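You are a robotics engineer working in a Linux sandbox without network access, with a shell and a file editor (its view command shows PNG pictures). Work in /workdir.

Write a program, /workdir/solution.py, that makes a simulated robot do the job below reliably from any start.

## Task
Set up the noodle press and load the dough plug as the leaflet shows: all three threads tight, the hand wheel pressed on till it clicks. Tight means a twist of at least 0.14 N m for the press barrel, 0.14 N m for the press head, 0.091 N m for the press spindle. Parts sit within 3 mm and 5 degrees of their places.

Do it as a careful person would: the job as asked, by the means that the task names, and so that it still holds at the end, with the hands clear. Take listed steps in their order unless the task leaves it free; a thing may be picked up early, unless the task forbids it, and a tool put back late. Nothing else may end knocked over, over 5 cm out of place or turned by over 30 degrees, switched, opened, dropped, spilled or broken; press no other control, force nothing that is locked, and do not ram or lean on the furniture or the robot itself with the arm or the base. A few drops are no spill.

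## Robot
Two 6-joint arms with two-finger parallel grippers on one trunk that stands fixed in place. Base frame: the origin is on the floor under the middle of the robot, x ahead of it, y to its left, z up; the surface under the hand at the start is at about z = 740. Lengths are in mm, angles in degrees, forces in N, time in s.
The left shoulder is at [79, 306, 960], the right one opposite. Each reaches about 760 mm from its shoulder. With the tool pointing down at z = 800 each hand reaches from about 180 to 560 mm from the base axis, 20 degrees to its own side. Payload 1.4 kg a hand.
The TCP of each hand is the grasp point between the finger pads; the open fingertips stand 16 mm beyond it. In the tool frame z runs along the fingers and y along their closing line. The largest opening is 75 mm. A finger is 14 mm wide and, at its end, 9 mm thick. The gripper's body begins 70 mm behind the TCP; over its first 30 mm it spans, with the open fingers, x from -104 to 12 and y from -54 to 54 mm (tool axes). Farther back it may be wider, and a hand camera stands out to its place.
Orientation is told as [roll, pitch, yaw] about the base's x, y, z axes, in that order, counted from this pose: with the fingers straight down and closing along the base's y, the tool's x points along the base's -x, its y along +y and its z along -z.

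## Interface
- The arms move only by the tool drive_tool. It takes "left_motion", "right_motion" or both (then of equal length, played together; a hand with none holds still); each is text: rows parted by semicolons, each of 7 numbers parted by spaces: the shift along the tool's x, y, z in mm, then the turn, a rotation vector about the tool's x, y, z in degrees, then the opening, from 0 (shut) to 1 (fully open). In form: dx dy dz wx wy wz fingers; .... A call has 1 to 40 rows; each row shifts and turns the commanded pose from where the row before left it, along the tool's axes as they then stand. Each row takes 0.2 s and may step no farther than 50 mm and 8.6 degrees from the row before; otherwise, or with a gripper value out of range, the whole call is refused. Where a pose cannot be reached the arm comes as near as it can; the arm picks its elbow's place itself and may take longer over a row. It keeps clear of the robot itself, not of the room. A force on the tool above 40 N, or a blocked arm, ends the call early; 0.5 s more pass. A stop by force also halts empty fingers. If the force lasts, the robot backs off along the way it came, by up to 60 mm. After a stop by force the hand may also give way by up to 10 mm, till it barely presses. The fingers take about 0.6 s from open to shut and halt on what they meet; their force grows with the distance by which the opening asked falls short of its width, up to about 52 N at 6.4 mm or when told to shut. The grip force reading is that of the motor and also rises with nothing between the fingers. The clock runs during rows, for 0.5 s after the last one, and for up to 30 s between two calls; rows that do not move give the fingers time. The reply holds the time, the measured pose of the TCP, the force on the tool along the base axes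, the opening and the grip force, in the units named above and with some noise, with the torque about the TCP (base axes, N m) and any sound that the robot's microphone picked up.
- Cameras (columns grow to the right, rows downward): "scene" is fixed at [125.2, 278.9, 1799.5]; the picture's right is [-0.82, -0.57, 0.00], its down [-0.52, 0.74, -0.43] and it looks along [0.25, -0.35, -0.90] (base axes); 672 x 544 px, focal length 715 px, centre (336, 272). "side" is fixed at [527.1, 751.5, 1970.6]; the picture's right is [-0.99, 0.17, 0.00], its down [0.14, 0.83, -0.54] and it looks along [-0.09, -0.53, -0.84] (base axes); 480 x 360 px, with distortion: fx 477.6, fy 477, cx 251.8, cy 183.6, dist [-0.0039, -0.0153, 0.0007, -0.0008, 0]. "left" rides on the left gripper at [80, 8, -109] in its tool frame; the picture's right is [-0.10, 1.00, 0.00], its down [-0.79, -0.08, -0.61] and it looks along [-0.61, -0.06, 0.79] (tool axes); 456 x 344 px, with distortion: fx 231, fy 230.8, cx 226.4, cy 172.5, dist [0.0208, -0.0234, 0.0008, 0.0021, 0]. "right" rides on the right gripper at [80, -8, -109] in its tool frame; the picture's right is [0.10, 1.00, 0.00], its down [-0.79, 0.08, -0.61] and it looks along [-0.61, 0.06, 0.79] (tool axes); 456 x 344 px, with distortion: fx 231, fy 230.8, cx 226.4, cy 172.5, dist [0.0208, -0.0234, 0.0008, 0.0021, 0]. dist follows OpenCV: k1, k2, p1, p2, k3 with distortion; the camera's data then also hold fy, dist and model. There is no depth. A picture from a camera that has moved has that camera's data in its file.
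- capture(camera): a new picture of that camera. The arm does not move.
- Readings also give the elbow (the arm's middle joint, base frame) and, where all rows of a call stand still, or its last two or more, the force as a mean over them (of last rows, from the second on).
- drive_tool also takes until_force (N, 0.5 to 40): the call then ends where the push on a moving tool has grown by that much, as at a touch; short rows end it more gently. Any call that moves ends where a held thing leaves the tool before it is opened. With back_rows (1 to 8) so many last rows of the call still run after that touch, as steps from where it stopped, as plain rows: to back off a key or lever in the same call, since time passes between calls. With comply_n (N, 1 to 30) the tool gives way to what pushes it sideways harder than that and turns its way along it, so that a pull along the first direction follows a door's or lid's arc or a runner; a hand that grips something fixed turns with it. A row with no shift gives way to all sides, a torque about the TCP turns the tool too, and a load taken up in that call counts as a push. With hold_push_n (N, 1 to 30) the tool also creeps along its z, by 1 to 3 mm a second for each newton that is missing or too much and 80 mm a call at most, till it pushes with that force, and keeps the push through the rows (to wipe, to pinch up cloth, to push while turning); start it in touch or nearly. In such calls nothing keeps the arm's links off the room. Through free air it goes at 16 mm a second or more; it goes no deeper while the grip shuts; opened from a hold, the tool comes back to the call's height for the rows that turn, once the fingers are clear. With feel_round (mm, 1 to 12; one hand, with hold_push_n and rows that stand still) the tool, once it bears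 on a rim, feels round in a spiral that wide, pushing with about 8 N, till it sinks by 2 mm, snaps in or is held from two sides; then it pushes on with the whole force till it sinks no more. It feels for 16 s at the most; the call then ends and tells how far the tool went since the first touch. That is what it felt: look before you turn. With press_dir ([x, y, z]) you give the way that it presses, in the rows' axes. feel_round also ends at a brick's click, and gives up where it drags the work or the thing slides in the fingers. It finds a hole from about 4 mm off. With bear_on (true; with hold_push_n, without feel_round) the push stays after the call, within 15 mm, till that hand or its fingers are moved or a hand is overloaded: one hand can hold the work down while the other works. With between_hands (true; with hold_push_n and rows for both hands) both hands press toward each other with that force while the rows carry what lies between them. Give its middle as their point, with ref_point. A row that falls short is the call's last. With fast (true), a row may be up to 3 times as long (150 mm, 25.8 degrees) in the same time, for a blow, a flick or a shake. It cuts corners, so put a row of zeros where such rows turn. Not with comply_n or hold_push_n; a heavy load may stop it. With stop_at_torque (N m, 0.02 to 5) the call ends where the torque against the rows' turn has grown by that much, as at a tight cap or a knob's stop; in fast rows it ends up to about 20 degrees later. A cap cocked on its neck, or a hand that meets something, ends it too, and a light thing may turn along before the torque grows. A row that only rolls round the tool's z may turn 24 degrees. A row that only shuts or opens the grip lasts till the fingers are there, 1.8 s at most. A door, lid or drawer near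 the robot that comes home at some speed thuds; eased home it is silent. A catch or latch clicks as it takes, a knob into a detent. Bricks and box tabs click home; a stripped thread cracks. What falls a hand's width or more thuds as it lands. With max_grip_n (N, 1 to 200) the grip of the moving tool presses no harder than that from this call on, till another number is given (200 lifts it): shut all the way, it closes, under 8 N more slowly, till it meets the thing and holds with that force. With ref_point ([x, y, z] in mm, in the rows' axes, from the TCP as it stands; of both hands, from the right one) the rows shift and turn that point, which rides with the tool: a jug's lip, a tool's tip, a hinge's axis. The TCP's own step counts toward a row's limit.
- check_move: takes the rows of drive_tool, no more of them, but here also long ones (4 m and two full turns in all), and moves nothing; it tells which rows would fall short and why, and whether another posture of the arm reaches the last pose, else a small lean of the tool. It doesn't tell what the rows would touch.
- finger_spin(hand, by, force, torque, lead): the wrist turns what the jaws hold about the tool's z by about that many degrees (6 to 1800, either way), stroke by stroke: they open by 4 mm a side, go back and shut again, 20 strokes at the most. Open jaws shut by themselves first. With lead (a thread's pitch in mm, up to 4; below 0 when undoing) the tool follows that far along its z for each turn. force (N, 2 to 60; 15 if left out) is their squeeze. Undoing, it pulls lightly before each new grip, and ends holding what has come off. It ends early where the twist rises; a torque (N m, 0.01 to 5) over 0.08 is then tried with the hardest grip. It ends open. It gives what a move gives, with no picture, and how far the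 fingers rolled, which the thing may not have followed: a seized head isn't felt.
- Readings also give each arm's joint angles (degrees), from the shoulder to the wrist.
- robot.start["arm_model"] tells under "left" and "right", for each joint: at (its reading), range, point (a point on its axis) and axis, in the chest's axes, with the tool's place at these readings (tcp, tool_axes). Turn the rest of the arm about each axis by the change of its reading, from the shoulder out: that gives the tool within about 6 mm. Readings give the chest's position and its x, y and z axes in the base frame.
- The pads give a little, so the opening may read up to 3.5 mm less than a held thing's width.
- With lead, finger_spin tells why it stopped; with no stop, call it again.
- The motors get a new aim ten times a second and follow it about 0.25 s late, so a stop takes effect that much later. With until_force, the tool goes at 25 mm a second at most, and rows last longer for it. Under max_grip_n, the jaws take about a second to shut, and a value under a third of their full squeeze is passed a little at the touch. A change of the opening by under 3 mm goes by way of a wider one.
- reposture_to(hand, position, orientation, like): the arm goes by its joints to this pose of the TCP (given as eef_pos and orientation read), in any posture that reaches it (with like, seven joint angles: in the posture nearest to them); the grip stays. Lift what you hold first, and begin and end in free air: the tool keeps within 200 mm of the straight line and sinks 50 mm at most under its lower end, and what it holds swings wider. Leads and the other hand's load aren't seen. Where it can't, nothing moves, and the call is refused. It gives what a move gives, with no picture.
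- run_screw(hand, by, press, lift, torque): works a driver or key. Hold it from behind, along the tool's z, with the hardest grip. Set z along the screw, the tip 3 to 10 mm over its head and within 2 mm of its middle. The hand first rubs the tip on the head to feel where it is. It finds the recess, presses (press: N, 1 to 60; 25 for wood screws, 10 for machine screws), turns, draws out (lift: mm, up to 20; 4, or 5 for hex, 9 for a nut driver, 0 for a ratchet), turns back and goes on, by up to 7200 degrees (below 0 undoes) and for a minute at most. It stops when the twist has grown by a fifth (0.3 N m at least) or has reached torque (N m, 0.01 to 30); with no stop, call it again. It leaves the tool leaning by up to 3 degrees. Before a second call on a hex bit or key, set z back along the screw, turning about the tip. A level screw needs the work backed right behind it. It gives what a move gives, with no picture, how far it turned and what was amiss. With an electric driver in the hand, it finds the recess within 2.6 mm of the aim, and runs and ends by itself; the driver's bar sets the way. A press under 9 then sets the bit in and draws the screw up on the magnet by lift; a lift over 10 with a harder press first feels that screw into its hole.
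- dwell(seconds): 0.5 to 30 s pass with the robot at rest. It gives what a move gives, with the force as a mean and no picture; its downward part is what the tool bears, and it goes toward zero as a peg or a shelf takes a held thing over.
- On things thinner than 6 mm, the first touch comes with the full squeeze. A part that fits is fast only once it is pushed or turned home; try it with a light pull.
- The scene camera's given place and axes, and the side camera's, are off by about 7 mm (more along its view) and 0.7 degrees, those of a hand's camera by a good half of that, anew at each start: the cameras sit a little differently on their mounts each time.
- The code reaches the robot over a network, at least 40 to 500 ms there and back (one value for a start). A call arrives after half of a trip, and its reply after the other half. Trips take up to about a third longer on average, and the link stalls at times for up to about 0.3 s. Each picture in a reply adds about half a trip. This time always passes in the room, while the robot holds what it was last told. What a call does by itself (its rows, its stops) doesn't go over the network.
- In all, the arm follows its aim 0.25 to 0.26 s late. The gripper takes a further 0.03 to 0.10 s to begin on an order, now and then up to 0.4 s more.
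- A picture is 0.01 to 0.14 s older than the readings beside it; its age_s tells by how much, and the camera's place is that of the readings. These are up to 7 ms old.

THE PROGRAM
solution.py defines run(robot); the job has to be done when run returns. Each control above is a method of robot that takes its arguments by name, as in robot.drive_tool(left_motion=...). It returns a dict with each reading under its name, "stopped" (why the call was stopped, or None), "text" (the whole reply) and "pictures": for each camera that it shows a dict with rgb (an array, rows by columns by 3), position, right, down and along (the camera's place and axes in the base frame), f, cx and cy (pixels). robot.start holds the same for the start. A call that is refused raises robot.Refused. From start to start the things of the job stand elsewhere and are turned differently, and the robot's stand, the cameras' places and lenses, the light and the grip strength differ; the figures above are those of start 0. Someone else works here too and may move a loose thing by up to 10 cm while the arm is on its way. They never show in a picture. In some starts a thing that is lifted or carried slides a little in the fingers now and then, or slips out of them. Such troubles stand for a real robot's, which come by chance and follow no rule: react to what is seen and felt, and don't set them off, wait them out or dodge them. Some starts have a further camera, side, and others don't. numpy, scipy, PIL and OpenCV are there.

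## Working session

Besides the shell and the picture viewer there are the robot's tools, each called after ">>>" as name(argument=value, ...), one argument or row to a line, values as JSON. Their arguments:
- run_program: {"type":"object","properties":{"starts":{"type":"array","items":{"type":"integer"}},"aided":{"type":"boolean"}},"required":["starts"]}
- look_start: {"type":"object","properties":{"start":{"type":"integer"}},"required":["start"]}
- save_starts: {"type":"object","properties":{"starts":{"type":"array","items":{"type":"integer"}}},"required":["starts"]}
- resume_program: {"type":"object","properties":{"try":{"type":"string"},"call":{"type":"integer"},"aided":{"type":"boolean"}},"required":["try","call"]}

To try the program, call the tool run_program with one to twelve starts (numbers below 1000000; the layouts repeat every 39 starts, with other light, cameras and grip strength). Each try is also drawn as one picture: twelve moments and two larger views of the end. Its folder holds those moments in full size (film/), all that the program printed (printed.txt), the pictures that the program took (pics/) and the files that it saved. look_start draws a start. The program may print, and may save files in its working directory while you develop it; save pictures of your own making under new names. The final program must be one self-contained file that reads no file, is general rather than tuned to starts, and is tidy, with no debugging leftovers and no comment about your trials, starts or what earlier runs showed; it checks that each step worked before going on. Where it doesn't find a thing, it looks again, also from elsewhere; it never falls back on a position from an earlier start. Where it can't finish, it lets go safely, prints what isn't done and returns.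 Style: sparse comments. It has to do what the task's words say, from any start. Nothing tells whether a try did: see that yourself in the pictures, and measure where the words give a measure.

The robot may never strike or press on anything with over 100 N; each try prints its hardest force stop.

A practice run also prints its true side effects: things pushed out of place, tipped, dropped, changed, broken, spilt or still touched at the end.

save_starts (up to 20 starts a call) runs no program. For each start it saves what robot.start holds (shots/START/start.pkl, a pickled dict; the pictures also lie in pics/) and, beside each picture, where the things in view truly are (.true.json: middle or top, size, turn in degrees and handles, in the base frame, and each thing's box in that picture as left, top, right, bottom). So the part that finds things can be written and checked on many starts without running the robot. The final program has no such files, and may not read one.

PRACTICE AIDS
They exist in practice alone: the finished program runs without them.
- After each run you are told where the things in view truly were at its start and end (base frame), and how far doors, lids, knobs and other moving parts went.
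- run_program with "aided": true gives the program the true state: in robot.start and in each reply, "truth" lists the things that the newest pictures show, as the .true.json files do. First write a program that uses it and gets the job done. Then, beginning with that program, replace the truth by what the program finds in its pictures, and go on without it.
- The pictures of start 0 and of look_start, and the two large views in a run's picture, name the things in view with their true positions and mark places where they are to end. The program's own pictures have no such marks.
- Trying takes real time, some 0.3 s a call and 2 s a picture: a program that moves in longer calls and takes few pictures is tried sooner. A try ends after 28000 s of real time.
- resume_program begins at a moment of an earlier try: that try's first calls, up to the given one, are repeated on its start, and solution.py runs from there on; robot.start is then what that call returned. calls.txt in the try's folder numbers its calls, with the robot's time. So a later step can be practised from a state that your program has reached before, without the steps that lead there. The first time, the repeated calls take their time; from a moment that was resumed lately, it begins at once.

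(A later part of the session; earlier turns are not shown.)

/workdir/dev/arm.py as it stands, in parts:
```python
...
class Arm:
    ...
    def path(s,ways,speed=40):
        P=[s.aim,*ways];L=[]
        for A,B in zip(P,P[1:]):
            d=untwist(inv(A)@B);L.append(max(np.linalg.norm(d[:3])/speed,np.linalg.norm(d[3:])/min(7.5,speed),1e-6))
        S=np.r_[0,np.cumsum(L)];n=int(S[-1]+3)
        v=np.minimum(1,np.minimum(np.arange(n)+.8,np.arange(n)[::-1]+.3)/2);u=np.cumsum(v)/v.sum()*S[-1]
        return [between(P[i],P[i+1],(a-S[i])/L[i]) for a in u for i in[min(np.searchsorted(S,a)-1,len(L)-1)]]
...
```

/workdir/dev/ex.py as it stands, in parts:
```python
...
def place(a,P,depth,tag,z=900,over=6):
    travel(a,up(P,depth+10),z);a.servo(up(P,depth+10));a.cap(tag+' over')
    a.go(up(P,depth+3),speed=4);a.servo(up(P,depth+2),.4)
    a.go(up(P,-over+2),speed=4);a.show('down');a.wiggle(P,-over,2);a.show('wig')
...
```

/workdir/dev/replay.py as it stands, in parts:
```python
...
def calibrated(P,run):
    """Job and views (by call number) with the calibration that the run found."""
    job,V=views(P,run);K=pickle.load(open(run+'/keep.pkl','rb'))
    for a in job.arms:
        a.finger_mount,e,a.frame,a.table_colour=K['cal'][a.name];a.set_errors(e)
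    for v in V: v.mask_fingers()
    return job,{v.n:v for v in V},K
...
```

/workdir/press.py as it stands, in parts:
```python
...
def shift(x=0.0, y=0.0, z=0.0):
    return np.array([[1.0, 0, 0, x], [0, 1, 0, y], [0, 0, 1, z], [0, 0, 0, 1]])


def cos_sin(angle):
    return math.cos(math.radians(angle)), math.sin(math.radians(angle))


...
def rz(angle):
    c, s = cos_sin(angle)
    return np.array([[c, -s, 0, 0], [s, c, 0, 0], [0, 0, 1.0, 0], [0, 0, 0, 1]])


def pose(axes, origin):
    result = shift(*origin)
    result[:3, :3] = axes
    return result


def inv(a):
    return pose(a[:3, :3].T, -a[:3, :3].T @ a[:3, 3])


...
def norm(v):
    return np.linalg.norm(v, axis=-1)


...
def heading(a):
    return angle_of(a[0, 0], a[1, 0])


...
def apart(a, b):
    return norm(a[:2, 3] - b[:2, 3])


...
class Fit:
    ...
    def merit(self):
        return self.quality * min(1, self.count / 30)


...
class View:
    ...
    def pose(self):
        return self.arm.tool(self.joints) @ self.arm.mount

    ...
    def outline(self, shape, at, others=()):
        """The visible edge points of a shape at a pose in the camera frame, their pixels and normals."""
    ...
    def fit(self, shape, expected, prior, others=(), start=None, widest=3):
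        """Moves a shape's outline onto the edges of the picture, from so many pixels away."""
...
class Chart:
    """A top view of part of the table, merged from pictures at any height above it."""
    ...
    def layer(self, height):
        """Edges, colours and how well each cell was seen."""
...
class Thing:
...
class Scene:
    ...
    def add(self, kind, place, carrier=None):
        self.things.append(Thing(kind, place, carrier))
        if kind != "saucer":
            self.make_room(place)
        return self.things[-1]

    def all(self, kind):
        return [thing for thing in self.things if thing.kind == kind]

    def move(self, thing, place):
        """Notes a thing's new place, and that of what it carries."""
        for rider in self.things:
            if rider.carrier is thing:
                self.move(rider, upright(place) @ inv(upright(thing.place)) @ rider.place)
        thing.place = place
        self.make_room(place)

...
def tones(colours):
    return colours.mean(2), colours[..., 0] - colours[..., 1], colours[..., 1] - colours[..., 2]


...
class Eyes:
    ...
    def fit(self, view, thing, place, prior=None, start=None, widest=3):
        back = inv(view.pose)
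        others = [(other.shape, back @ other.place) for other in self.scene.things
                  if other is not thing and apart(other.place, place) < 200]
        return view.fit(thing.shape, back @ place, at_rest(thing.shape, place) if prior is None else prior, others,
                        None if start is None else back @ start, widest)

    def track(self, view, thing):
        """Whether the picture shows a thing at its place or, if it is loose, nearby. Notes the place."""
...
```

```bash
cd /workdir && cat src/h_job.py; cat dev/ed.py dev/replay.py tmp/ft.py
```

```text
# Handling

GRIPPED = certainty(1.2, 0.4, 1.2, 0.5, 1.5, 0.7)
SLIPPED = certainty(4, 0.5, 5, 0.7, 9, 1)
PINCHED = certainty(4, 1.5, 4, 8, 8, 8)
SEATED = certainty(2.5, 2.5, 2.5, 3, 3, 4)


def grips(arm, step):
    """Whether the fingers are shut on something of the part's width. The pads give a little."""
    return arm.opening == 0 and -min(4.7, 0.8 * step.width) < arm.width() - step.width < 2.5


class Thread:
    """Turns a gripped part in its thread, stroke by stroke."""

    def __init__(self, arm, step, berth, yaw, span):
        self.arm, self.step, self.berth, self.yaw, self.span = arm, step, berth, yaw, span
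        self.thing, self.length = arm.load, 360 * (step.depth - step.seat) / step.pitch

    def tool(self, yaw, screwed_in):
        sunk = self.step.pitch * np.clip(screwed_in, 0, self.length) / 360
        return shift(z=-sunk) @ self.berth.place @ rz(yaw) @ inv(self.arm.hold)

    def turn(self, goal, pace, force=0.0, **options):
        """Turns to a yaw. Gives True if the twist ended the turn."""
        arm, push = self.arm, self.arm.push(force)
        stopped = arm.play([arm.reach(self.tool(yaw, self.thing.screwed_in + self.yaw - yaw)) + push
                            for yaw in np.linspace(self.yaw, goal, int(abs(self.yaw - goal) / pace) + 2)[1:]], **options)
        if stopped:
            middle = (self.yaw + goal) / 2
            goal = middle + heading(inv(self.berth.place @ rz(middle)) @ arm.tool() @ arm.hold)
        self.thing.screwed_in, self.yaw = self.thing.screwed_in + self.yaw - goal, goal
        if stopped and "torque" not in stopped:
            raise Trouble(f"the {arm.name} arm {stopped}")
        return bool(stopped)

    def grip_anew(self, goal):
        arm = self.arm
        arm.open(self.step.width + 10)
        arm.follow(arm.paced([arm.reach(self.tool(yaw, self.thing.screwed_in))
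                              for yaw in np.linspace(self.yaw, goal, 25)], 40))
        arm.trim(1.2)
        arm.shut(self.step.force)
        if not grips(arm, self.step):
            raise Trouble(f"the {self.step.kind} was missed while it was turned")
        arm.load, self.yaw = self.thing, goal

    def wring(self, idle):
        """Turns on in small steps. Gives True once the twist has risen enough."""
        for _ in range(8):
            self.turn(self.yaw - 2, 2)
            if self.arm.read("torque")[2] > idle + self.step.torque:
                self.turn(self.yaw + 5, 2)
                return True
            if self.yaw < self.span[1] - 4:
                break
        return False

    def tighten(self):
        """Gives True if the part got tight at the end of its thread."""
        (first, last), idle = self.span, []
        while self.thing.screwed_in < self.length + 540:
            if not self.turn(last, 7, 2.5 if self.thing.screwed_in < 200 else 0, stop_at_torque=0.2):
                idle.append(self.arm.read("torque")[2])
            elif self.wring(np.median(idle or [0.08])):
                return self.thing.screwed_in > self.length - 150
            if self.yaw < last + 15:
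                self.grip_anew(first)
        return False

    def undo(self):
        first, last = self.span
        self.thing.screwed_in = min(self.thing.screwed_in, self.length)
        while self.thing.screwed_in > -90:
            if self.yaw > first - 15:
                self.grip_anew(last)
            self.turn(first, 7)
        self.thing.screwed_in = 0.0


class Job:
    def __init__(self, robot):
        self.link, self.scene = Link(robot), Scene()
        self.arms = [Arm(self.link, "right"), Arm(self.link, "left")]
        self.eyes = Eyes(self.scene, self.arms)
        self.to_do = [(step, socket) for step in STEPS for socket in range(3 if step.kind == "leg" else 1)]

    def guide(self, step):
        return self.scene.all(step.guide)[0]

    def seat(self, step, socket):
        offset = SOCKETS[socket] if step.kind == "leg" else (0, 0)
        return upright(self.guide(step).place) @ shift(*offset, step.seat - SEATS[step.guide])

    def berth(self, step, socket):
        return Berth(shift(z=step.depth - step.seat) @ self.seat(step, socket), step.entry - step.depth,
                     120 if step.kind == "cradle" else 0, step.pitch > 0)

    def find(self, arm, thing):
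        """Looks for a thing that is not seen where it was."""
        if not self.eyes.look_for(arm, thing) and not self.eyes.search(thing):
            raise Trouble(f"the {thing.kind} was not found")

    def take_hold(self, step, thing, berth):
        """Grips a thing with a grasp that suits the berth. Gives the arm that holds it."""
        for _ in range(6):
            plan = plan_transfer(self.scene, self.arms, step, thing, berth)
            if plan.arm is None:
                raise Trouble(f"the {thing.kind} is out of reach")
            arm = plan.arm
            if not self.close_in(arm, step, thing, plan.grasp):
                continue
            tool = tool_on(thing, plan.grasp)
            arm.glide(tool, 10)
            if norm((arm.tool() - tool)[:3, 3]) < 7:
                arm.trim(1.6)
                arm.shut(step.force)
            if grips(arm, step):
                hold = inv(arm.tool()) @ thing.squared()
                arm.hold = arm.first_hold = shift(y=-apply(hold, step.pinch(inv(hold)))[1]) @ hold
                arm.load = thing
                return arm
            thing.failed_grasps.append(tool)
            arm.open(step.width + FINGER_PLAY)
            arm.back_off(step.clearance)
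        raise Trouble(f"the {thing.kind} could not be gripped")

    def close_in(self, arm, step, thing, grasp):
        """Brings the open hand up to a thing. Gives False if the grasp has to be planned anew."""
        opening, away = step.width + FINGER_PLAY, step.clearance * (1.4 if thing.fallen else 1)
        self.eyes.take(arm)
        for distance, tolerance in ((away + HOVER, 12), (away - 6, 3)):
            before, tool = thing.place, tool_on(thing, grasp) @ shift(z=-distance)
            if distance > away:
                self.scene.travel(arm, arm.reach(tool), opening)
            else:
                arm.glide(tool)
                arm.settle(1.2)
            view = arm.look()
            if not self.eyes.follow(view, thing):
                thing.failed_grasps.append(tool_on(thing, grasp))
                self.find(arm, thing)
                return False
            if apart(thing.place, before) > tolerance or abs(lean(thing.place) - lean(before)) > 10:
                return False
            if distance > away:
                self.eyes.watch(view, thing.place)
        return self.scene.gauge(arm, opening, thing)(arm.reach(tool_on(thing, grasp))) > 1.5

    def pick(self, step, thing, berth):
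        arm = self.take_hold(step, thing, berth)
        thing.origin, thing.carrier, thing.failed_grasps = thing.place, None, []
        arm.rise(LIFT, 8)
        self.inspect_load(arm.look(), step)
        return arm

    def inspect_load(self, view, step):
        """Measures how the thing lies in the fingers. Gives False if the picture does not tell."""
        arm, thing = view.arm, view.arm.load
        if not grips(arm, step):
            raise Trouble(f"the {thing.kind} slipped out")
        tool, joint = arm.tool(view.joints), inv(PAD) @ arm.first_hold
        firm, loose = (hinged(PINCHED if thing.kind == "dish" else prior, joint) for prior in (GRIPPED, SLIPPED))
        fit = slid = self.eyes.fit(view, thing, tool @ arm.first_hold, firm, tool @ arm.hold)
        spread, random = np.linalg.inv(loose) + np.diag([0, 0, 0, 0, 0, 8]) ** 2, np.random.default_rng(0)
        for scale, widest in ((1.2, 7), (1, 4), (0.5, 4), (0.25, 3)):
            centre = view.pose @ slid.pose
            for slide in scale * random.multivariate_normal(np.zeros(6), spread, 20):
                slid = max(slid, self.eyes.fit(view, thing, tool @ arm.hold, np.linalg.inv(spread),
                                               centre @ twist(slide), widest), key=Fit.merit)
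        if slid.merit() > max(fit.merit() + (0.01 if thing.setbacks else 0.022), FAIR_FIT + 0.05):
            fit, arm.first_hold = slid, arm.mount @ slid.pose
        if fit.merit() > FAIR_FIT:
            arm.hold = arm.mount @ fit.pose
            thing.place = view.pose @ fit.pose
        return fit.merit() > FAIR_FIT + 0.04

    def way_in(self, arm, step, berth):
        return approach(arm, self.scene.gauge(arm, step.width + FINGER_PLAY, arm.load), step, berth, arm.hold, 0)

    def line_up(self, arm, step, berth_of, guide):
        """Brings the load to just over its berth. Gives its yaw there and the range for screwing."""
        looked_around = False
        for _ in range(4):
            berth = berth_of()
            cost, yaw, span = self.way_in(arm, step, berth)
            if np.isinf(cost):
                raise Trouble(f"the {step.kind} cannot be brought to its place")
            self.scene.travel(arm, arm.reach(shift(z=berth.entry + HOVER) @ berth.place @ rz(yaw) @ inv(arm.hold)))
            for _ in range(3):
                arm.settle(1.0)
                view = arm.look()
                if not self.inspect_load(view, step) and guide and not arm.load.setbacks:
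                    raise Trouble(f"the {step.kind} has shifted in the fingers")
                if guide and not self.eyes.follow(view, guide) and not looked_around:
                    if not self.eyes.look_for(arm, guide):
                        raise Trouble(f"the {guide.kind} is not where it was")
                    looked_around = True
                    break
                if apart(berth_of().place, berth.place) > 10:
                    break
                over = shift(z=berth.entry + HOVER) @ berth_of().place @ rz(yaw)
                if norm(untwist(inv(over) @ arm.load.place) * [1, 1, 0.4, 1, 1, 1]) < 2.5:
                    return yaw, span
                arm.glide(over @ inv(arm.hold), 8)
        raise Trouble(f"the {step.kind} could not be lined up")

    def sink(self, arm, tool, entry, slack):
        """Lowers the tool to a pose in short steps, and feels round more widely wherever it gets stuck."""
        arm.glide(shift(z=entry + 3) @ tool, 5)
        arm.trim(0.6)
        above, stuck = entry + 3, 0
        while stuck < 6:
            goal = max(above - (2 if stuck else 7), 0)
            arm.feel_round(shift(z=goal) @ tool, 1 + 0.7 * stuck, (1.5 + stuck) * (stuck > 0 or goal == 0))
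            before, above = above, arm.tool()[2, 3] - tool[2, 3]
            if above < (slack if stuck else min(slack, 1.5)) and goal == 0 or stuck > 1 and above < slack:
                return True
            stuck = stuck + 1 if before - above < 2.5 else 0
        return False

    def snap(self, arm, tool, entry):
        """Presses the wheel on till it clicks."""
        self.link.heard = ""
        self.sink(arm, shift(z=4) @ tool, entry - 4, 2.5)
        for force in (6, 10, 14, 18):
            if "snap" not in self.link.heard:
                arm.feel_round(shift(z=max(arm.tool()[2, 3] - tool[2, 3] - 2, 0)) @ tool, 1.0, force)
        return "snap" in self.link.heard

    def screw(self, arm, step, berth, yaw, span):
        """Gives True if the part got tight, else takes it out of the thread again."""
        thread = Thread(arm, step, berth, yaw, span)
        arm.feel_round(thread.tool(yaw, arm.load.screwed_in), 2, 3)
        if thread.tighten():
            return True
        thread.undo()
        return False

    def let_go(self, arm, step, berth):
        arm.load.place = berth.place @ rz(heading(inv(berth.place) @ arm.tool() @ arm.hold))
        arm.bias = arm.bias / 2
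        arm.follow([arm.joints()] * 2)
        arm.open(step.width + FINGER_PLAY)
        arm.back_off(step.clearance)

    def put(self, arm, step, berth_of, guide=None):
        for _ in range(3):
            yaw, span = self.line_up(arm, step, berth_of, guide)
            berth = berth_of()
            tool = berth.place @ rz(yaw) @ inv(arm.hold)
            if step.kind == "wheel" and guide:
                inside = self.snap(arm, tool, berth.entry)
            else:
                inside = self.sink(arm, tool, berth.entry, step.slack)
            if inside and (not span or self.screw(arm, step, berth, yaw, span)):
                self.let_go(arm, step, berth)
                return
            arm.load.setbacks += 1
            arm.rise((shift(z=berth.entry + HOVER) @ tool - arm.tool(arm.aim))[2, 3], 5)
        raise Trouble(f"the {step.kind} did not go in")

    def screw_on(self, step, thing, berth):
        """Goes on with a part that was left in its thread."""
        thing.place, thing.carrier = shift(z=-step.pitch * thing.screwed_in / 360) @ berth.place, self.guide(step)
        arm = self.take_hold(step, thing, berth)
        _, yaw, span = self.way_in(arm, step, berth)
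        if not span:
            raise Trouble(f"there is no room to turn the {step.kind}")
        yaw += heading(inv(berth.place @ rz(yaw)) @ arm.tool() @ arm.hold)
        if not self.screw(arm, step, berth, yaw, span):
            arm.rise(LIFT, 5)
            raise Trouble(f"the {step.kind} did not get tight")
        self.let_go(arm, step, berth)
        return arm

    def transfer(self, step, thing, socket):
        """Takes a part to its berth, by way of the table if one grasp will not do. Gives the arm that did it."""
        berth = self.berth(step, socket)
        if thing.screwed_in > 0:
            return self.screw_on(step, thing, berth)
        for _ in range(3):
            limit = 25 if step.kind == "leg" else 0 if thing.fallen and step.pitch else 12
            if plan_transfer(self.scene, self.arms, step, thing, berth).cost < limit:
                break
            halt = plan_relay(self.scene, self.arms, step, thing, berth, self.eyes.bare_spots)
            if not halt:
                break
            self.put(self.pick(step, thing, halt), step, lambda: halt)
            if not thing.fallen:
                break
        arm = self.pick(step, thing, berth)
        self.put(arm, step, lambda: self.berth(step, socket), self.guide(step))
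        return arm

    def check(self, arm, step, thing, socket):
        """Looks whether a part sits right, and from elsewhere if that is in doubt."""
        guide, yaw, amiss = self.guide(step), heading(inv(self.seat(step, socket)) @ thing.place), []
        thing.place, thing.carrier = self.seat(step, socket) @ rz(yaw), guide
        for view in itertools.chain([arm.look()], self.eyes.views_of(arm, thing.place, 3)):
            if amiss:
                self.eyes.follow(view, guide)
            thing.place = self.seat(step, socket) @ rz(yaw)
            fit = self.eyes.fit(view, thing, thing.place, SEATED)
            error = inv(thing.place) @ view.pose @ fit.pose
            if fit.merit() > FAIR_FIT and norm(error[:2, 3]) < 4.5 and abs(error[2, 3]) < 3.5 and lean(error) < 5:
                return
            amiss.append((fit.merit(), view.pose @ fit.pose))
        seen = [place for merit, place in amiss if merit > GOOD_FIT]
        if len(seen) > 1 and not step.pitch and step.kind not in ("plug", "wheel"):
            thing.place = seen[-1]
            raise Trouble(f"the {step.kind} does not sit right")
        if not seen and self.eyes.search(thing) and not thing.carrier:
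            raise Trouble(f"the {step.kind} has come off")

    def set_down(self, arm, step):
        for place in free_places(self.scene, [arm], arm.load, self.eyes.bare_spots):
            halt = Berth(place, 0)
            if self.way_in(arm, step, halt)[0] < 10:
                self.put(arm, step, lambda: halt)
                return
        raise Trouble(f"there is no place to put the {step.kind} down")

    def recover(self, step, thing):
        """Frees the hands after a mishap and looks for what has fallen."""
        for arm in self.arms:
            if arm.load and grips(arm, step) and thing.screwed_in <= 0:
                arm.rise(12, 5)
                self.set_down(arm, step)
            elif arm.opening < FULL_OPENING:
                dropped = arm.load and thing.screwed_in <= 0
                arm.open(step.width + FINGER_PLAY)
                if dropped:
                    self.link.call("dwell", seconds=2)
                    thing.place = thing.origin
                    if not self.eyes.search(thing):
                        raise Trouble(f"the {step.kind} has fallen and was not found")
                elif self.scene.gauge(arm, arm.opening)(arm.aim) < 12:
                    arm.back_off(step.clearance)

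    def fit_part(self, step, thing, socket):
        for _ in range(6):
            try:
                self.check(self.transfer(step, thing, socket), step, thing, socket)
                return
            except Trouble as trouble:
                print(f"Trying again, as {trouble}.")
                thing.setbacks += 1
                self.recover(step, thing)
        raise Trouble(f"the {step.kind} could not be fitted")

    def loose(self, kind):
        """The next loose part of a kind."""
        things = [thing for thing in self.scene.all(kind) if thing.root().kind != "foot"]
        if not things:
            things = [self.scene.add(kind, shift(400, 0, TABLE))]
            if not self.eyes.search(things[0]):
                raise Trouble(f"the {kind} was not found")
        return min(things, key=lambda thing: thing.place[1, 3])

    def assemble(self):
        self.eyes.prepare()
        foot = self.scene.all("foot")[0].place
        sockets = sorted(range(3), key=lambda i: -apart(foot @ shift(*SOCKETS[i]), self.arms[1].base))
        while self.to_do:
            step, index = self.to_do[0]
            self.fit_part(step, self.loose(step.kind), sockets[index])
            self.to_do.pop(0)

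    def withdraw(self):
        """Lowers whatever is still held till it stands on something, lets go and takes the hands away."""
        for arm in self.arms:
            try:
                if arm.load:
                    arm.lower(arm.load.place[2, 3] - TABLE + 10)
                    arm.open(arm.width() + FINGER_PLAY)
                    arm.back_off(50)
                self.scene.park(arm)
            except Trouble as trouble:
                print(f"The {arm.name} hand is not parked, as {trouble}.")


def run(robot):
    job = Job(robot)
    try:
        job.assemble()
    except Trouble as trouble:
        print(f"Stopped, as {trouble}. Not fitted: {', '.join(step.kind for step, _ in job.to_do)}.")
    job.withdraw()
def sub(p,a,b,n=1):
    s=open(p).read();assert s.count(a)==n,(p,a,s.count(a));open(p,'w').write(s.replace(a,b))
def between(p,a,z,b):
    s=open(p).read();i=s.index(a);j=s.index(z,i) if z else len(s);open(p,'w').write(s[:i]+b+s[j:])
import pickle,glob,os,cv2,numpy as np
def load(run):
    L=pickle.load(open(f'{run}/log.pkl','rb'))
    F=sorted([f for f in glob.glob(f'{run}/pics/*.png') if not os.path.basename(f).startswith('000')],key=lambda f:int(os.path.basename(f).split('_')[0]))
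    C=[l for l in L if l['name']=='capture'];F=F[len(F)-len(C):]
    for l,f in zip(C,F): l['file']=f
    return L
def reply(l):
    r=dict(l['r'])
    if 'file' in l:
        c=l['k']['camera'];r['pictures']={c:{**r['pictures'][c],'rgb':cv2.imread(l['file'])[:,:,::-1].copy()}}
    return r
class End(Exception): pass
class Replay:
    class Refused(Exception): pass
    def __init__(s,run): s.L=load(run);s.start=s.L[0]['r'];s.i=0
    def __getattr__(s,name):
        def f(**k):
            s.i+=1
            if s.i>=len(s.L) or s.L[s.i]['name']!=name: raise End(s.i)
            return reply(s.L[s.i])
        return f
def views(P,run):
    """Job and all views of a logged run, without running the program."""
    R=Replay(run);job=P.Job(R);V=[]
    for i,l in enumerate(R.L):
        if 'left_eef_pos' in l['r']: job.link.latest=l['r']
        if 'file' in l:
            c=l['k']['camera'];a=[a for a in job.arms if a.name==c][0];v=P.View(a,reply(l)['pictures'][c]);v.truth=l['r'].get('truth');v.n=i;V.append(v)
    return job,V
def calibrated(P,run):
    """Job and views (by call number) with the calibration that the run found."""
    job,V=views(P,run);K=pickle.load(open(run+'/keep.pkl','rb'))
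    for a in job.arms:
        a.finger_mount,e,a.frame,a.table_colour=K['cal'][a.name];a.set_errors(e)
    for v in V: v.mask_fingers()
    return job,{v.n:v for v in V},K
def drawn(v,items,zoom=4,size=440,box=None):
    im=cv2.resize((255*(v.rgb[:,:,::-1]/255)**.7).astype(np.uint8),None,fx=zoom,fy=zoom,interpolation=cv2.INTER_CUBIC);pts=[]
    for (shape,at),col in zip(items,[(0,0,255),(0,255,0),(255,0,0),(255,0,255),(0,255,255)]*9):
        px=v.outline(shape,at)[1];pts+=list(px)
        for u,w in px: cv2.circle(im,(int((u+.5)*zoom),int((w+.5)*zoom)),2,col,-1)
    if pts:
        c=(np.min(pts,0)+np.max(pts,0))/2;r=box or max(45,(np.max(pts,0)-np.min(pts,0)).max()/2+10);c=np.clip(c,r,None)
        im=im[int((c[1]-r)*zoom):int((c[1]+r)*zoom),int((c[0]-r)*zoom):int((c[0]+r)*zoom)]
    im=cv2.resize(im,None,fx=size/max(im.shape),fy=size/max(im.shape),interpolation=cv2.INTER_AREA)
    out=np.zeros((size,size,3),np.uint8);out[:im.shape[0],:im.shape[1]]=im[:size,:size];cv2.putText(out,str(v.n),(5,18),0,.6,(0,255,255),2);return out
def sheet(ims,cols=3):
    ims=list(ims)
    while len(ims)%cols and len(ims)>cols: ims.append(0*ims[0])
    cv2.imwrite('/workdir/tmp/m.png',np.vstack([np.hstack(ims[i:i+cols]) for i in range(0,len(ims),cols)]))
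import sys,time,pickle;sys.path[:0]=['/workdir','/workdir/dev']
import press as P,numpy as np,replay,cv2
np.set_printoptions(suppress=True,precision=2,linewidth=200)
ims=[]
for st,ns in((4,(73,87,90,92)),(8,(95,98,100)),(9,(73,95,98))):
  job,V,K=replay.calibrated(P,f'runs/032_start{st}')
  for k,p in K['things']: job.scene.add(k,p)
  foot=job.scene.all('foot')[0]
  for n in ns:
    v=V[n];chart=P.Chart([v],foot.place[:2,3]-220,foot.place[:2,3]+220)
    t=[t for t in v.truth if t['name']=='press foot'][0]
    print(st,n,t['centre'],[(p[:2,3],round(s,2),bool(job.scene.is_taken(p,0,foot)),round(job.eyes.fit(v,foot,p).merit(),2)) for p,s in P.propose(chart,'foot',3)],[(t.kind) for t in job.scene.things if t is not foot and P.apart(t.place,foot.place)<150])
    ims.append(v.rgb[:,:,::-1].copy())
replay.sheet(ims,4)
```

```bash
cd /workdir && cat dev/trace.py dev/wraps.py dev/hook.py build.py; python tmp/ft.py
```

```text
_TF = open('trace.txt', 'w', buffering=1)
_NAMES = {'foot': 'press foot', 'dish': 'noodle dish', 'leg': 'press leg', 'cradle': 'press cradle', 'die': 'noodle die', 'plug': 'dough plug', 'piston': 'piston', 'barrel': 'press barrel', 'head': 'press head', 'spindle': 'press spindle', 'wheel': 'hand wheel', 'rack': 'pin rack', 'saucer': 'dough saucer'}
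def _f(v, n=1): return '[' + ' '.join('%.*f' % (n, x) for x in np.ravel(v)) + ']'
def TR(*a):
    L = KEEP['robot'].log
    t = next(l['r']['t'] for l in reversed(L) if 't' in l['r'])
    print('%4d %6.1f' % (len(L) - 1, t), *a, file=_TF)
def _tru(thing, place=None):
    place = thing.place if place is None else place
    T = KEEP['robot'].log[-1]['r'].get('truth') or []
    T = [t for t in T if t['name'] == _NAMES[thing.kind]]
    if not T: return ''
    t = min(T, key=lambda t: norm(np.array(t['centre'][:2]) - place[:2, 3]))
    W = shift(*t['centre'][:2], t['foot_top_z'][0]) @ rz(t['yaw'])
    if thing.kind == 'cradle': W = W @ shift(0, -16.5)
    return 'true%s t%s err%s' % (_f(W[:3, 3], 0), t['tilt'], _f(place[:3, 3] - W[:3, 3]))
def _pl(p): return '%s y%.0f l%.1f' % (_f(p[:3, 3]), heading(p), lean(p))
def _wrap(cls, name, before=None, after=None):
    old = getattr(cls, name, None)
    if old is None: return
    def f(*a, **k):
        if before:
            try: TR(name, before(*a, **k))
            except Exception as e: TR(name, 'trace?', repr(e))
        try: r = old(*a, **k)
        except Trouble as e:
            TR(name, 'TROUBLE', e); raise
        if after:
            try: s = after(r, *a, **k)
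            except Exception as e: s = 'trace? ' + repr(e)
            if s is not None: TR('  ' + name, s)
        return r
    setattr(cls, name, f)
def _arm(a): return 'F%s Mz%.2f w%.1f z%.1f' % (_f(a.read('contact_force'), 0), a.read('torque')[2], a.read('grip_width'), a.tool()[2, 3])
_fit0 = Eyes.fit
_M = []; _V = []
def _fit(s, view, thing, *a, **k):
    r = _fit0(s, view, thing, *a, **k); _M.append(r)
    KEEP.setdefault('fits', []).append((view.n, thing.kind, inv(view.pose) @ a[0], r.pose, r.quality, r.count, [(o.kind, inv(view.pose) @ o.place) for o in s.scene.things if o is not thing and apart(o.place, a[0]) < 200], a[1] if len(a) > 1 else None))
    return r
_look0 = Arm.look
def _look(a):
    v = _look0(a); v.n = len(KEEP['robot'].log) - 1; _V[:] = [v]; return v
Arm.look = _look
Eyes.fit = _fit
def _ms():
    s = 'q%.2f/%d' % (_M[0].quality, _M[0].count) if _M else ''
    if len(_M) > 1: s += ' best%.2f of %d' % (max(f.merit() for f in _M), len(_M))
    _M.clear(); return s
def _prep(r, e):
    KEEP['cal'] = {a.name: (a.finger_mount, a.errors, a.frame, a.table_colour) for a in e.arms}
    KEEP['things'] = [(t.kind, t.place) for t in e.scene.things]; KEEP['leaflet'] = e.scene.leaflet; KEEP['spots'] = e.bare_spots
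    return 'cpu%.0f leaflet %s\n' % (time.process_time(), _pl(e.scene.leaflet)) + '\n'.join('      %s %s %s' % (t.kind, _pl(t.place), _tru(t)) for t in e.scene.things)
def _snap(j):
    KEEP.setdefault('scenes', []).append((len(KEEP['robot'].log) - 1, [(t.kind, t.place, t.carrier and j.scene.things.index(t.carrier)) for t in j.scene.things]))
_wrap(Eyes, 'prepare', None, _prep)
_wrap(Arm, 'calibrate', None, lambda r, a, S, p: '%s n%d %s %s' % (a.name, len(S), _f(r[1], 0), _f(a.errors)))
_wrap(Eyes, 'track', None, lambda r, e, v, t, *a: '%s %s %s %s %s' % (t.kind, r, _ms(), _pl(t.place), _tru(t)))
_wrap(Eyes, 'search', lambda e, t: '!! %s cpu%.0f' % (t.kind, time.process_time()), lambda r, e, t: '!! %s %s %s cpu%.0f' % (r, _pl(t.place), _tru(t), time.process_time()))
_wrap(Eyes, 'suspects', None, lambda r, e, v, t, *a: '%s %s %s' % (_ms(), [_pl(p) for p in r[:2]], _tru(t)))
_wrap(Eyes, 'examine', None, lambda r, e, t, p: '%s %s' % (_ms(), None if r is None else _pl(r)))
_wrap(Eyes, 'look_for', lambda e, a, t: '!! ' + t.kind)
_wrap(Job, 'fit_part', lambda j, s, t, *a: (_snap(j), '======== ' + s.kind + ' cpu%.0f' % time.process_time())[1])
_wrap(Job, 'transfer'); _wrap(Job, 'withdraw', lambda j: 'END %d left' % len(j.to_do))
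_wrap(Job, 'recover', lambda j, s, t: '!! %s %s' % (t.kind, _tru(t)))
_wrap(Job, 'put', lambda j, a, s, b, g=None: '%s %s' % ('berth' if g else '!! halt', _pl(b().place)))
_wrap(Job, 'take_hold', None, lambda a, j, s, t, b: '%s tilt%.0f q%s left%s' % (a.name, lean(a.tool() @ ry(180)), _f(a.joints(), 0), _f(untwist(inv(a.tool()) @ a.tool(a.aim)))))
_wrap(Job, 'close_in', None, lambda r, *a: None if r else '!! False')
_old_il = Job.inspect_load
def _il(j, v, s):
    _M.clear(); h0 = v.arm.hold; f0 = v.arm.first_hold; k0 = len(KEEP.get('fits', [])); r = _old_il(j, v, s); t = v.arm.load; del KEEP['fits'][k0 + 1:]
    TR('  load', _ms(), '' if r else '!! poor', '' if f0 is v.arm.first_hold else '!! slid', 'd', _f(untwist(inv(h0) @ v.arm.hold)), _pl(t.place), _tru(t)); return r
Job.inspect_load = _il
_wrap(Job, 'line_up', None, lambda r, j, a, *k: '%s tilt%.0f q%s bias%s' % (r, lean(a.tool() @ ry(180)), _f(a.joints(), 0), _f(a.bias)))
_wrap(Job, 'sink', None, lambda r, j, a, tool, e, *k: '%s off%s %s %s' % (r or '!! False', _f((a.tool() - tool)[:3, 3]), _arm(a), _tru(a.load, a.tool() @ a.hold)))
_wrap(Job, 'snap', None, lambda r, j, a, *k: '%s %s' % (r or '!! False', _tru(a.load)))
_wrap(Arm, 'feel_round', None, lambda r, a, tool, rad, f: None if rad == 1 and f < 5 else 'r%.1f f%.1f %s %s %s' % (rad, f, _arm(a), _tru(a.load, a.tool() @ a.hold), a.link.heard))
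_wrap(Thread, 'tighten', None, lambda r, t: '%s %.0f %s' % (r or '!! False', t.thing.screwed_in, _tru(t.thing)))
def _chk(r, j, a, s, t, k):
    v = _V[-1]; f = _M[-1]; n = len(_M); _M.clear()
    return '%s q%.2f/%d %s %s' % ('!! %d fits' % n if n > 1 else '', f.quality, f.count, _f(untwist(inv(t.place) @ v.pose @ f.pose)), _tru(t))
_wrap(Job, 'check', lambda *a: _M.clear() or '', _chk)
_wrap(Arm, 'shut', None, lambda r, a, f: _arm(a))
_old_play = Arm.play
def _play(a, rows, opening=None, **k):
    r = _old_play(a, rows, opening, **k)
    if r or 'stop_at_torque' in k or len(rows) <= 3 and a.load and a.load.kind in ('barrel', 'head', 'spindle') and abs(a.read('torque')[2]) > .12:
        TR('    play', len(rows), ('!! ' if r and 'torque' not in r else '') + (r or '').split(';')[0][-50:], _arm(a), 'q5 %.0f' % a.joints()[5], 'lag%s' % _f(a.aim - a.joints()), _tru(a.load, a.tool() @ a.hold) if a.load else '')
    return r
Arm.play = _play


# ---- development hook (not part of the final program) ----
import pickle, traceback, time
np.set_printoptions(suppress=True, precision=2, linewidth=200)
KEEP = {}
class Logged:
    def __init__(s, robot):
        s.robot, s.start, s.Refused, s.log = robot, robot.start, robot.Refused, []
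        s.note('start', {}, robot.start)
    def note(s, name, k, r):
        s.log.append(dict(name=name, k=k, r={**r, 'pictures': {c: {a: b for a, b in p.items() if a != 'rgb' or name == 'start' and c in ('left', 'right')} for c, p in r.get('pictures', {}).items()}}))
    def __getattr__(s, name):
        def f(**k):
            r = getattr(s.robot, name)(**k); s.note(name, k, r); return r
        return f
_run = run
def run(robot):
    L = KEEP['robot'] = Logged(robot); t0 = time.process_time()
    try: _run(L)
    except Exception: print(traceback.format_exc()[-1200:])
    finally:
        pickle.dump(L.log, open('log.pkl', 'wb'))
        pickle.dump({k: v for k, v in KEEP.items() if k not in ('robot', 'job')}, open('keep.pkl', 'wb'))
        print('cpu %.0f calls %d' % (time.process_time() - t0, len(L.log)))
import glob,sys
src=''.join(open(f).read() for f in sorted(glob.glob('/workdir/src/*.py')))
open('/workdir/press.py','w').write(src)
open('/workdir/solution.py','w').write(src+''.join(open('/workdir/dev/%s.py'%n).read() for n in sys.argv[1:]))
4 73 [254.0, 64.0, 756.0] [(array([520.77, 209.38]), np.float64(-0.29), False, np.float64(0.25)), (array([340.77, 256.88]), np.float64(-0.34), False, np.float64(0.31)), (array([260.77, 256.88]), np.float64(-0.34), False, np.float64(0.3))] []
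4 87 [254.0, 64.0, 756.0] [(array([260.77,  71.88]), np.float64(-0.23), False, np.float64(0.63)), (array([378.27, 254.38]), np.float64(-0.3), False, np.float64(0.36)), (array([453.27, 256.88]), np.float64(-0.31), True, np.float64(0.43))] []
4 90 [254.0, 64.0, 756.0] [(array([260.77,  69.38]), np.float64(-0.23), False, np.float64(0.7)), (array([143.27, 256.88]), np.float64(-0.32), False, np.float64(0.14)), (array([520.77, -15.62]), np.float64(-0.34), False, np.float64(0.32))] []
4 92 [254.0, 64.0, 756.0] [(array([258.27,  69.38]), np.float64(-0.14), False, np.float64(0.75)), (array([520.77, 256.88]), np.float64(-0.2), False, np.float64(0.42)), (array([515.77, 231.88]), np.float64(-0.25), False, np.float64(0.42))] []
8 95 [492.0, -117.0, 756.0] [(array([691.22,  43.56]), np.float64(-0.18), False, np.float64(0.27)), (array([671.22,  43.56]), np.float64(-0.21), False, np.float64(0.29)), (array([691.22,  23.56]), np.float64(-0.23), False, np.float64(0.3))] []
8 98 [492.0, -117.0, 756.0] [(array([ 691.22, -386.44]), np.float64(-0.16), False, np.float64(0.24)), (array([691.22,  43.56]), np.float64(-0.16), False, np.float64(0.35)), (array([ 688.72, -351.44]), np.float64(-0.19), False, np.float64(0.35))] []
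8 100 [492.0, -117.0, 756.0] [(array([691.22,  43.56]), np.float64(-0.17), False, np.float64(0.44)), (array([ 691.22, -386.44]), np.float64(-0.17), False, np.float64(0.3)), (array([ 691.22, -356.44]), np.float64(-0.2), False, np.float64(0.34))] []
9 73 [420.0, -59.0, 756.0] [(array([649.82,  48.49]), np.float64(-0.29), False, np.float64(0.38)), (array([639.82,  30.99]), np.float64(-0.31), False, np.float64(0.46)), (array([497.32, 100.99]), np.float64(-0.33), False, np.float64(0.32))] []
9 95 [420.0, -59.0, 756.0] [(array([ 649.82, -336.51]), np.float64(-0.17), False, np.float64(0.32)), (array([ 649.82, -316.51]), np.float64(-0.21), False, np.float64(0.33)), (array([ 629.82, -336.51]), np.float64(-0.24), False, np.float64(0.33))] []
9 98 [420.0, -59.0, 756.0] [(array([ 649.82, -319.01]), np.float64(-0.24), False, np.float64(0.44)), (array([ 389.82, -334.01]), np.float64(-0.3), False, np.float64(0.35)), (array([ 357.32, -336.51]), np.float64(-0.31), False, np.float64(0.3))] []
```

View /workdir/tmp/m.png

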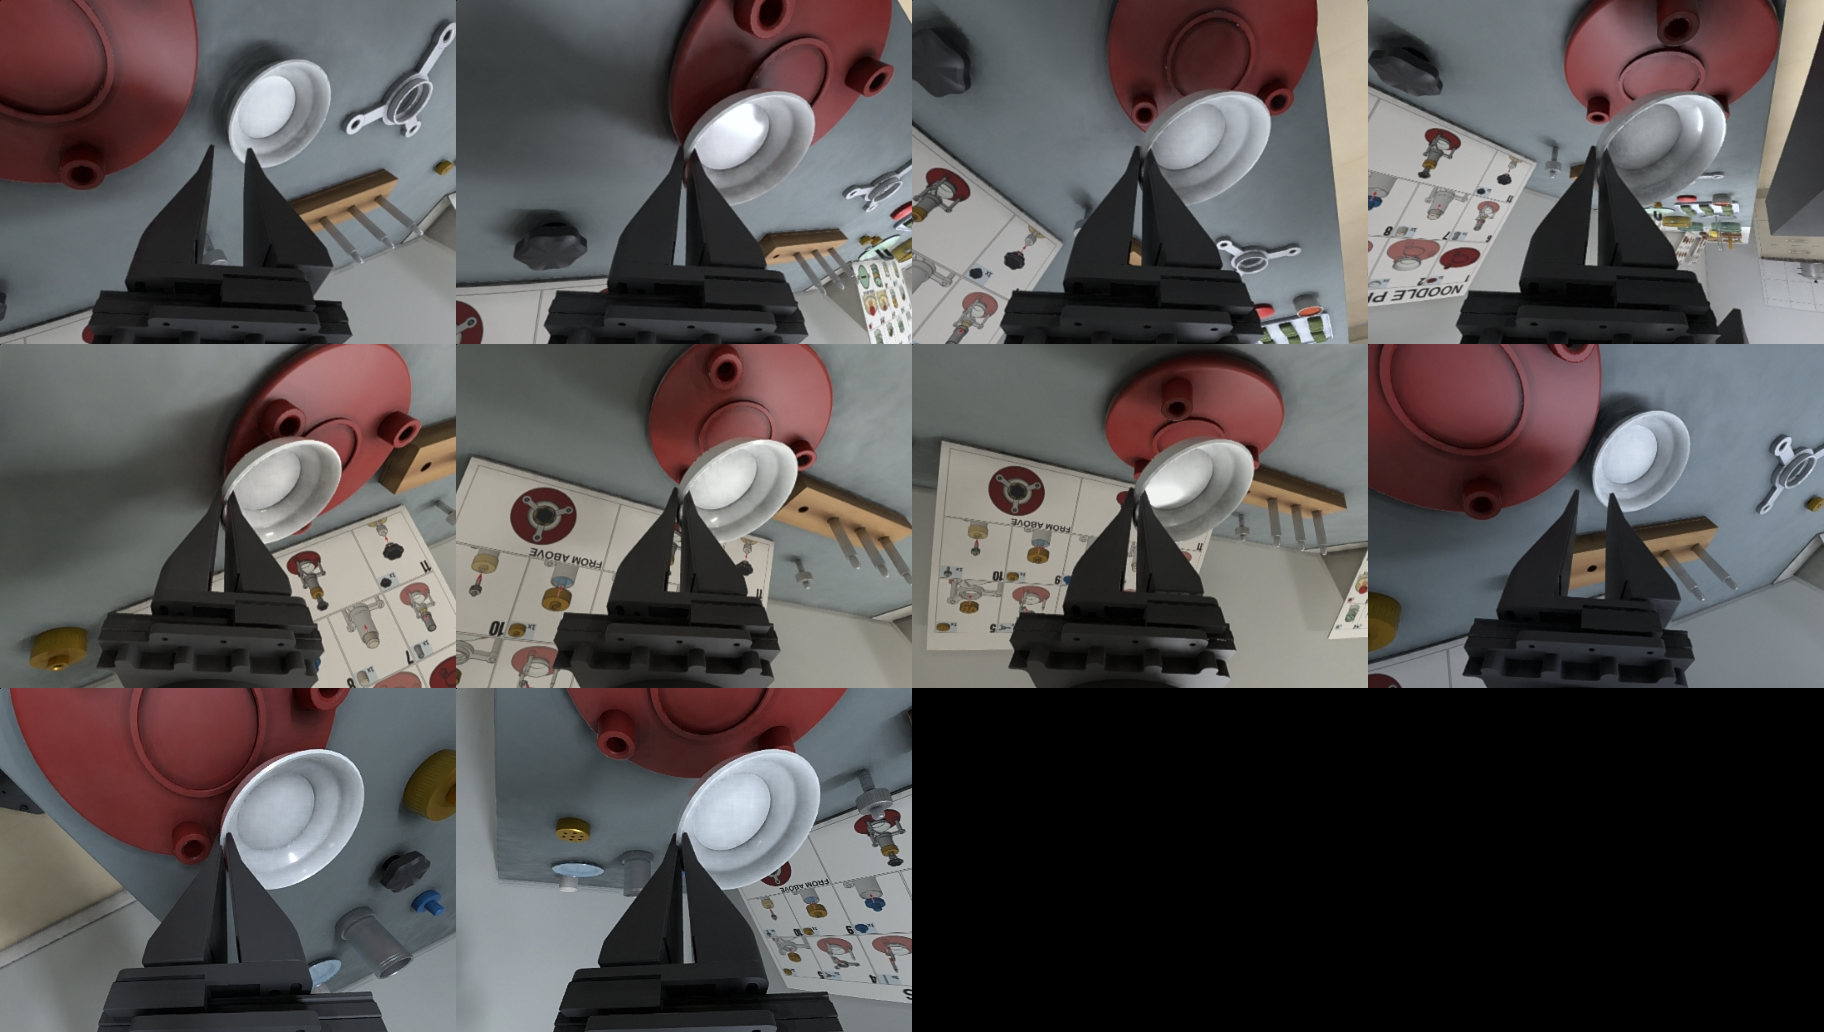

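```bash
cd /workdir && cat > tmp/ft2.py <<'E'
import sys,time,pickle;sys.path[:0]=['/workdir','/workdir/dev']
import press as P,numpy as np,replay,cv2
np.set_printoptions(suppress=True,precision=2,linewidth=200)
for st,ns in((4,(73,87,90,92)),(8,(95,98,100)),(9,(73,95,98))):
  job,V,K=replay.calibrated(P,f'runs/032_start{st}')
  for k,p in K['things']: job.scene.add(k,p)
  foot=job.scene.all('foot')[0]
  for n in ns:
    v=V[n];chart=P.Chart([v],foot.place[:2,3]-220,foot.place[:2,3]+220)
    t=[t for t in v.truth if t['name']=='press foot'][0]
    e,c,w=chart.layer(13);m=(P.norm(chart.grid-t['centre'][:2])<70)&(w>.005);T=P.tones(c);m2=m&(T[1]>.3)
    print(st,n,m.sum(),m2.sum(),[np.percentile(x[m2],[10,50,90]) for x in T], np.percentile(w[m],[10,90]))
E
python tmp/ft2.py
```

```text
4 73 981 981 [array([-1.26, -0.73, -0.09]), array([0.42, 0.66, 0.8 ]), array([-0.02,  0.03,  0.07])] [ 7.51 13.75]
4 87 2133 1251 [array([-1.44, -0.37, -0.12]), array([0.45, 0.65, 0.93]), array([-0.02,  0.01,  0.05])] [ 2.77 11.03]
4 90 1911 1481 [array([-1.12, -0.77, -0.52]), array([0.58, 0.67, 0.88]), array([0.  , 0.04, 0.06])] [2.18 3.73]
4 92 2365 1809 [array([-0.82, -0.14,  0.11]), array([0.35, 0.49, 0.68]), array([-0.03, -0.01,  0.02])] [1.64 5.47]
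8 95 2463 987 [array([-1.13, -0.15,  0.09]), array([0.36, 0.56, 0.79]), array([-0.02,  0.01,  0.05])] [1.51 5.43]
8 98 2454 1144 [array([-0.88, -0.48,  0.03]), array([0.32, 0.62, 0.73]), array([-0.02,  0.04,  0.08])] [1.3  3.01]
8 100 2463 1394 [array([-1.05, -0.41, -0.15]), array([0.47, 0.65, 0.78]), array([-0.  ,  0.03,  0.07])] [0.92 3.02]
9 73 1653 1647 [array([-1.12, -0.63,  0.06]), array([0.41, 0.69, 0.84]), array([-0.02,  0.04,  0.07])] [ 5.86 10.7 ]
9 95 1541 1214 [array([-1.23, -0.69, -0.43]), array([0.71, 0.82, 0.95]), array([0.02, 0.04, 0.06])] [ 8.44 18.52]
9 98 1341 1232 [array([-1.36, -0.98, -0.65]), array([0.67, 0.86, 1.1 ]), array([0.05, 0.07, 0.09])] [3.52 7.79]
```

```bash
cd /workdir && cat > tmp/mv.py <<'E'
# moved-thing test: believed place displaced, does track find the thing again?
import sys,time,pickle;sys.path[:0]=['/workdir','/workdir/dev']
import press as P,numpy as np,replay,cv2,collections
np.set_printoptions(suppress=True,precision=2,linewidth=200)
R=collections.defaultdict(lambda:np.zeros(3,int));rng=np.random.default_rng(1);t0=time.time();N=0
only=sys.argv[2:] 
for st in map(int,sys.argv[1].split(',')):
  job,V,K=replay.calibrated(P,f'runs/032_start{st}');job.scene.charted=True;job.scene.leaflet=K['leaflet']
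  S=K['scenes'];loads={}
  for f in K['fits']:
    if f[7] is not None and abs(f[7]-P.SEATED).max()>1e-6 and f[1]!='foot' and f[0] not in loads and P.norm(f[3][:3,3])<190: loads[f[0]]=(f[1],f[3])
  for (n0,things),(n1,_) in zip(S,S[1:]):
    for n in [n for n in V if n0<n<n1][:4:3]:
      v=V[n];job.scene.things=[P.Thing(k,p) for k,p,c in things]
      for t,(k,p,c) in zip(job.scene.things,things): t.carrier=job.scene.things[c] if c is not None else None
      v.arm.load=None
      if n in loads:
        ld=min(job.scene.all(loads[n][0]),key=lambda t:P.apart(t.place,v.pose@loads[n][1]));ld.place=v.pose@loads[n][1];v.arm.load=ld;ld.carrier=None
      for t in job.scene.things:
        if t.carrier or t is v.arm.load or t.kind not in P.LOOKS or only and t.kind not in only: continue
        share=len(v.outline(t.shape,P.inv(v.pose)@t.place)[0])/len(t.shape.points)
        if share<.15 or P.norm((v.pose-t.place)[:3,3])>380: continue
        true=t.place
        if job.eyes.fit(v,t,true).merit()<.6: continue
        a=rng.uniform(0,360);job.scene.move(t,P.shift(*rng.uniform(40,100)*np.array(P.cos_sin(a)))@true@P.rz(rng.uniform(-20,20)))
        ok=job.eyes.track(v,t);N+=1
        r=1 if not ok else 0 if P.apart(t.place,true)<6 and (not t.shape.period or abs((P.heading(P.inv(true)@t.place)+t.shape.period/2)%t.shape.period-t.shape.period/2)<6) else 2
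        R[t.kind,share>.45][r]+=1
        if r==2: print('wrong',st,n,t.kind,round(share,2),P.apart(t.place,true).round(),P.heading(P.inv(true)@t.place))
        job.scene.move(t,true)
for k in sorted(R): print(k,R[k])
print(sum(R.values()),(time.time()-t0)/N)
E
python tmp/mv.py 0,2,6 > tmp/mv0.txt & python tmp/mv.py 7,10,11; wait; cat tmp/mv0.txt
```

```text
wrong 7 198 rack 0.39 93.0 1.0620891963279397
('barrel', True) [7 3 0]
('cradle', False) [0 1 0]
('cradle', True) [3 0 0]
('die', True) [6 1 0]
('dish', True) [3 0 0]
('foot', False) [0 9 0]
('foot', True) [ 0 31  0]
('head', False) [0 2 0]
('head', True) [12  0  0]
('piston', False) [0 3 0]
('piston', True) [11  2  0]
('plug', True) [7 0 0]
('rack', False) [0 6 1]
('rack', True) [7 5 0]
('saucer', True) [3 0 0]
('spindle', False) [0 1 0]
('spindle', True) [6 4 0]
('wheel', False) [1 2 0]
('wheel', True) [10  1  0]
[76 71  1] 0.17438621778745908
wrong 6 220 wheel 0.54 14.0 37.92007246883367
('barrel', False) [0 1 0]
('barrel', True) [4 1 0]
('cradle', False) [0 1 0]
('cradle', True) [4 0 0]
('die', False) [0 1 0]
('die', True) [8 2 0]
('dish', True) [3 0 0]
('foot', False) [ 0 10  0]
('foot', True) [ 0 33  0]
('head', False) [0 6 0]
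('head', True) [12  4  0]
('piston', False) [0 1 0]
('piston', True) [9 6 0]
('plug', False) [0 2 0]
('plug', True) [9 0 0]
('rack', False) [0 7 0]
('rack', True) [10  0  0]
('saucer', False) [0 4 0]
('saucer', True) [4 2 0]
('spindle', True) [8 2 0]
('wheel', False) [2 3 0]
('wheel', True) [7 1 1]
[80 87  1] 0.15322468536240713
```

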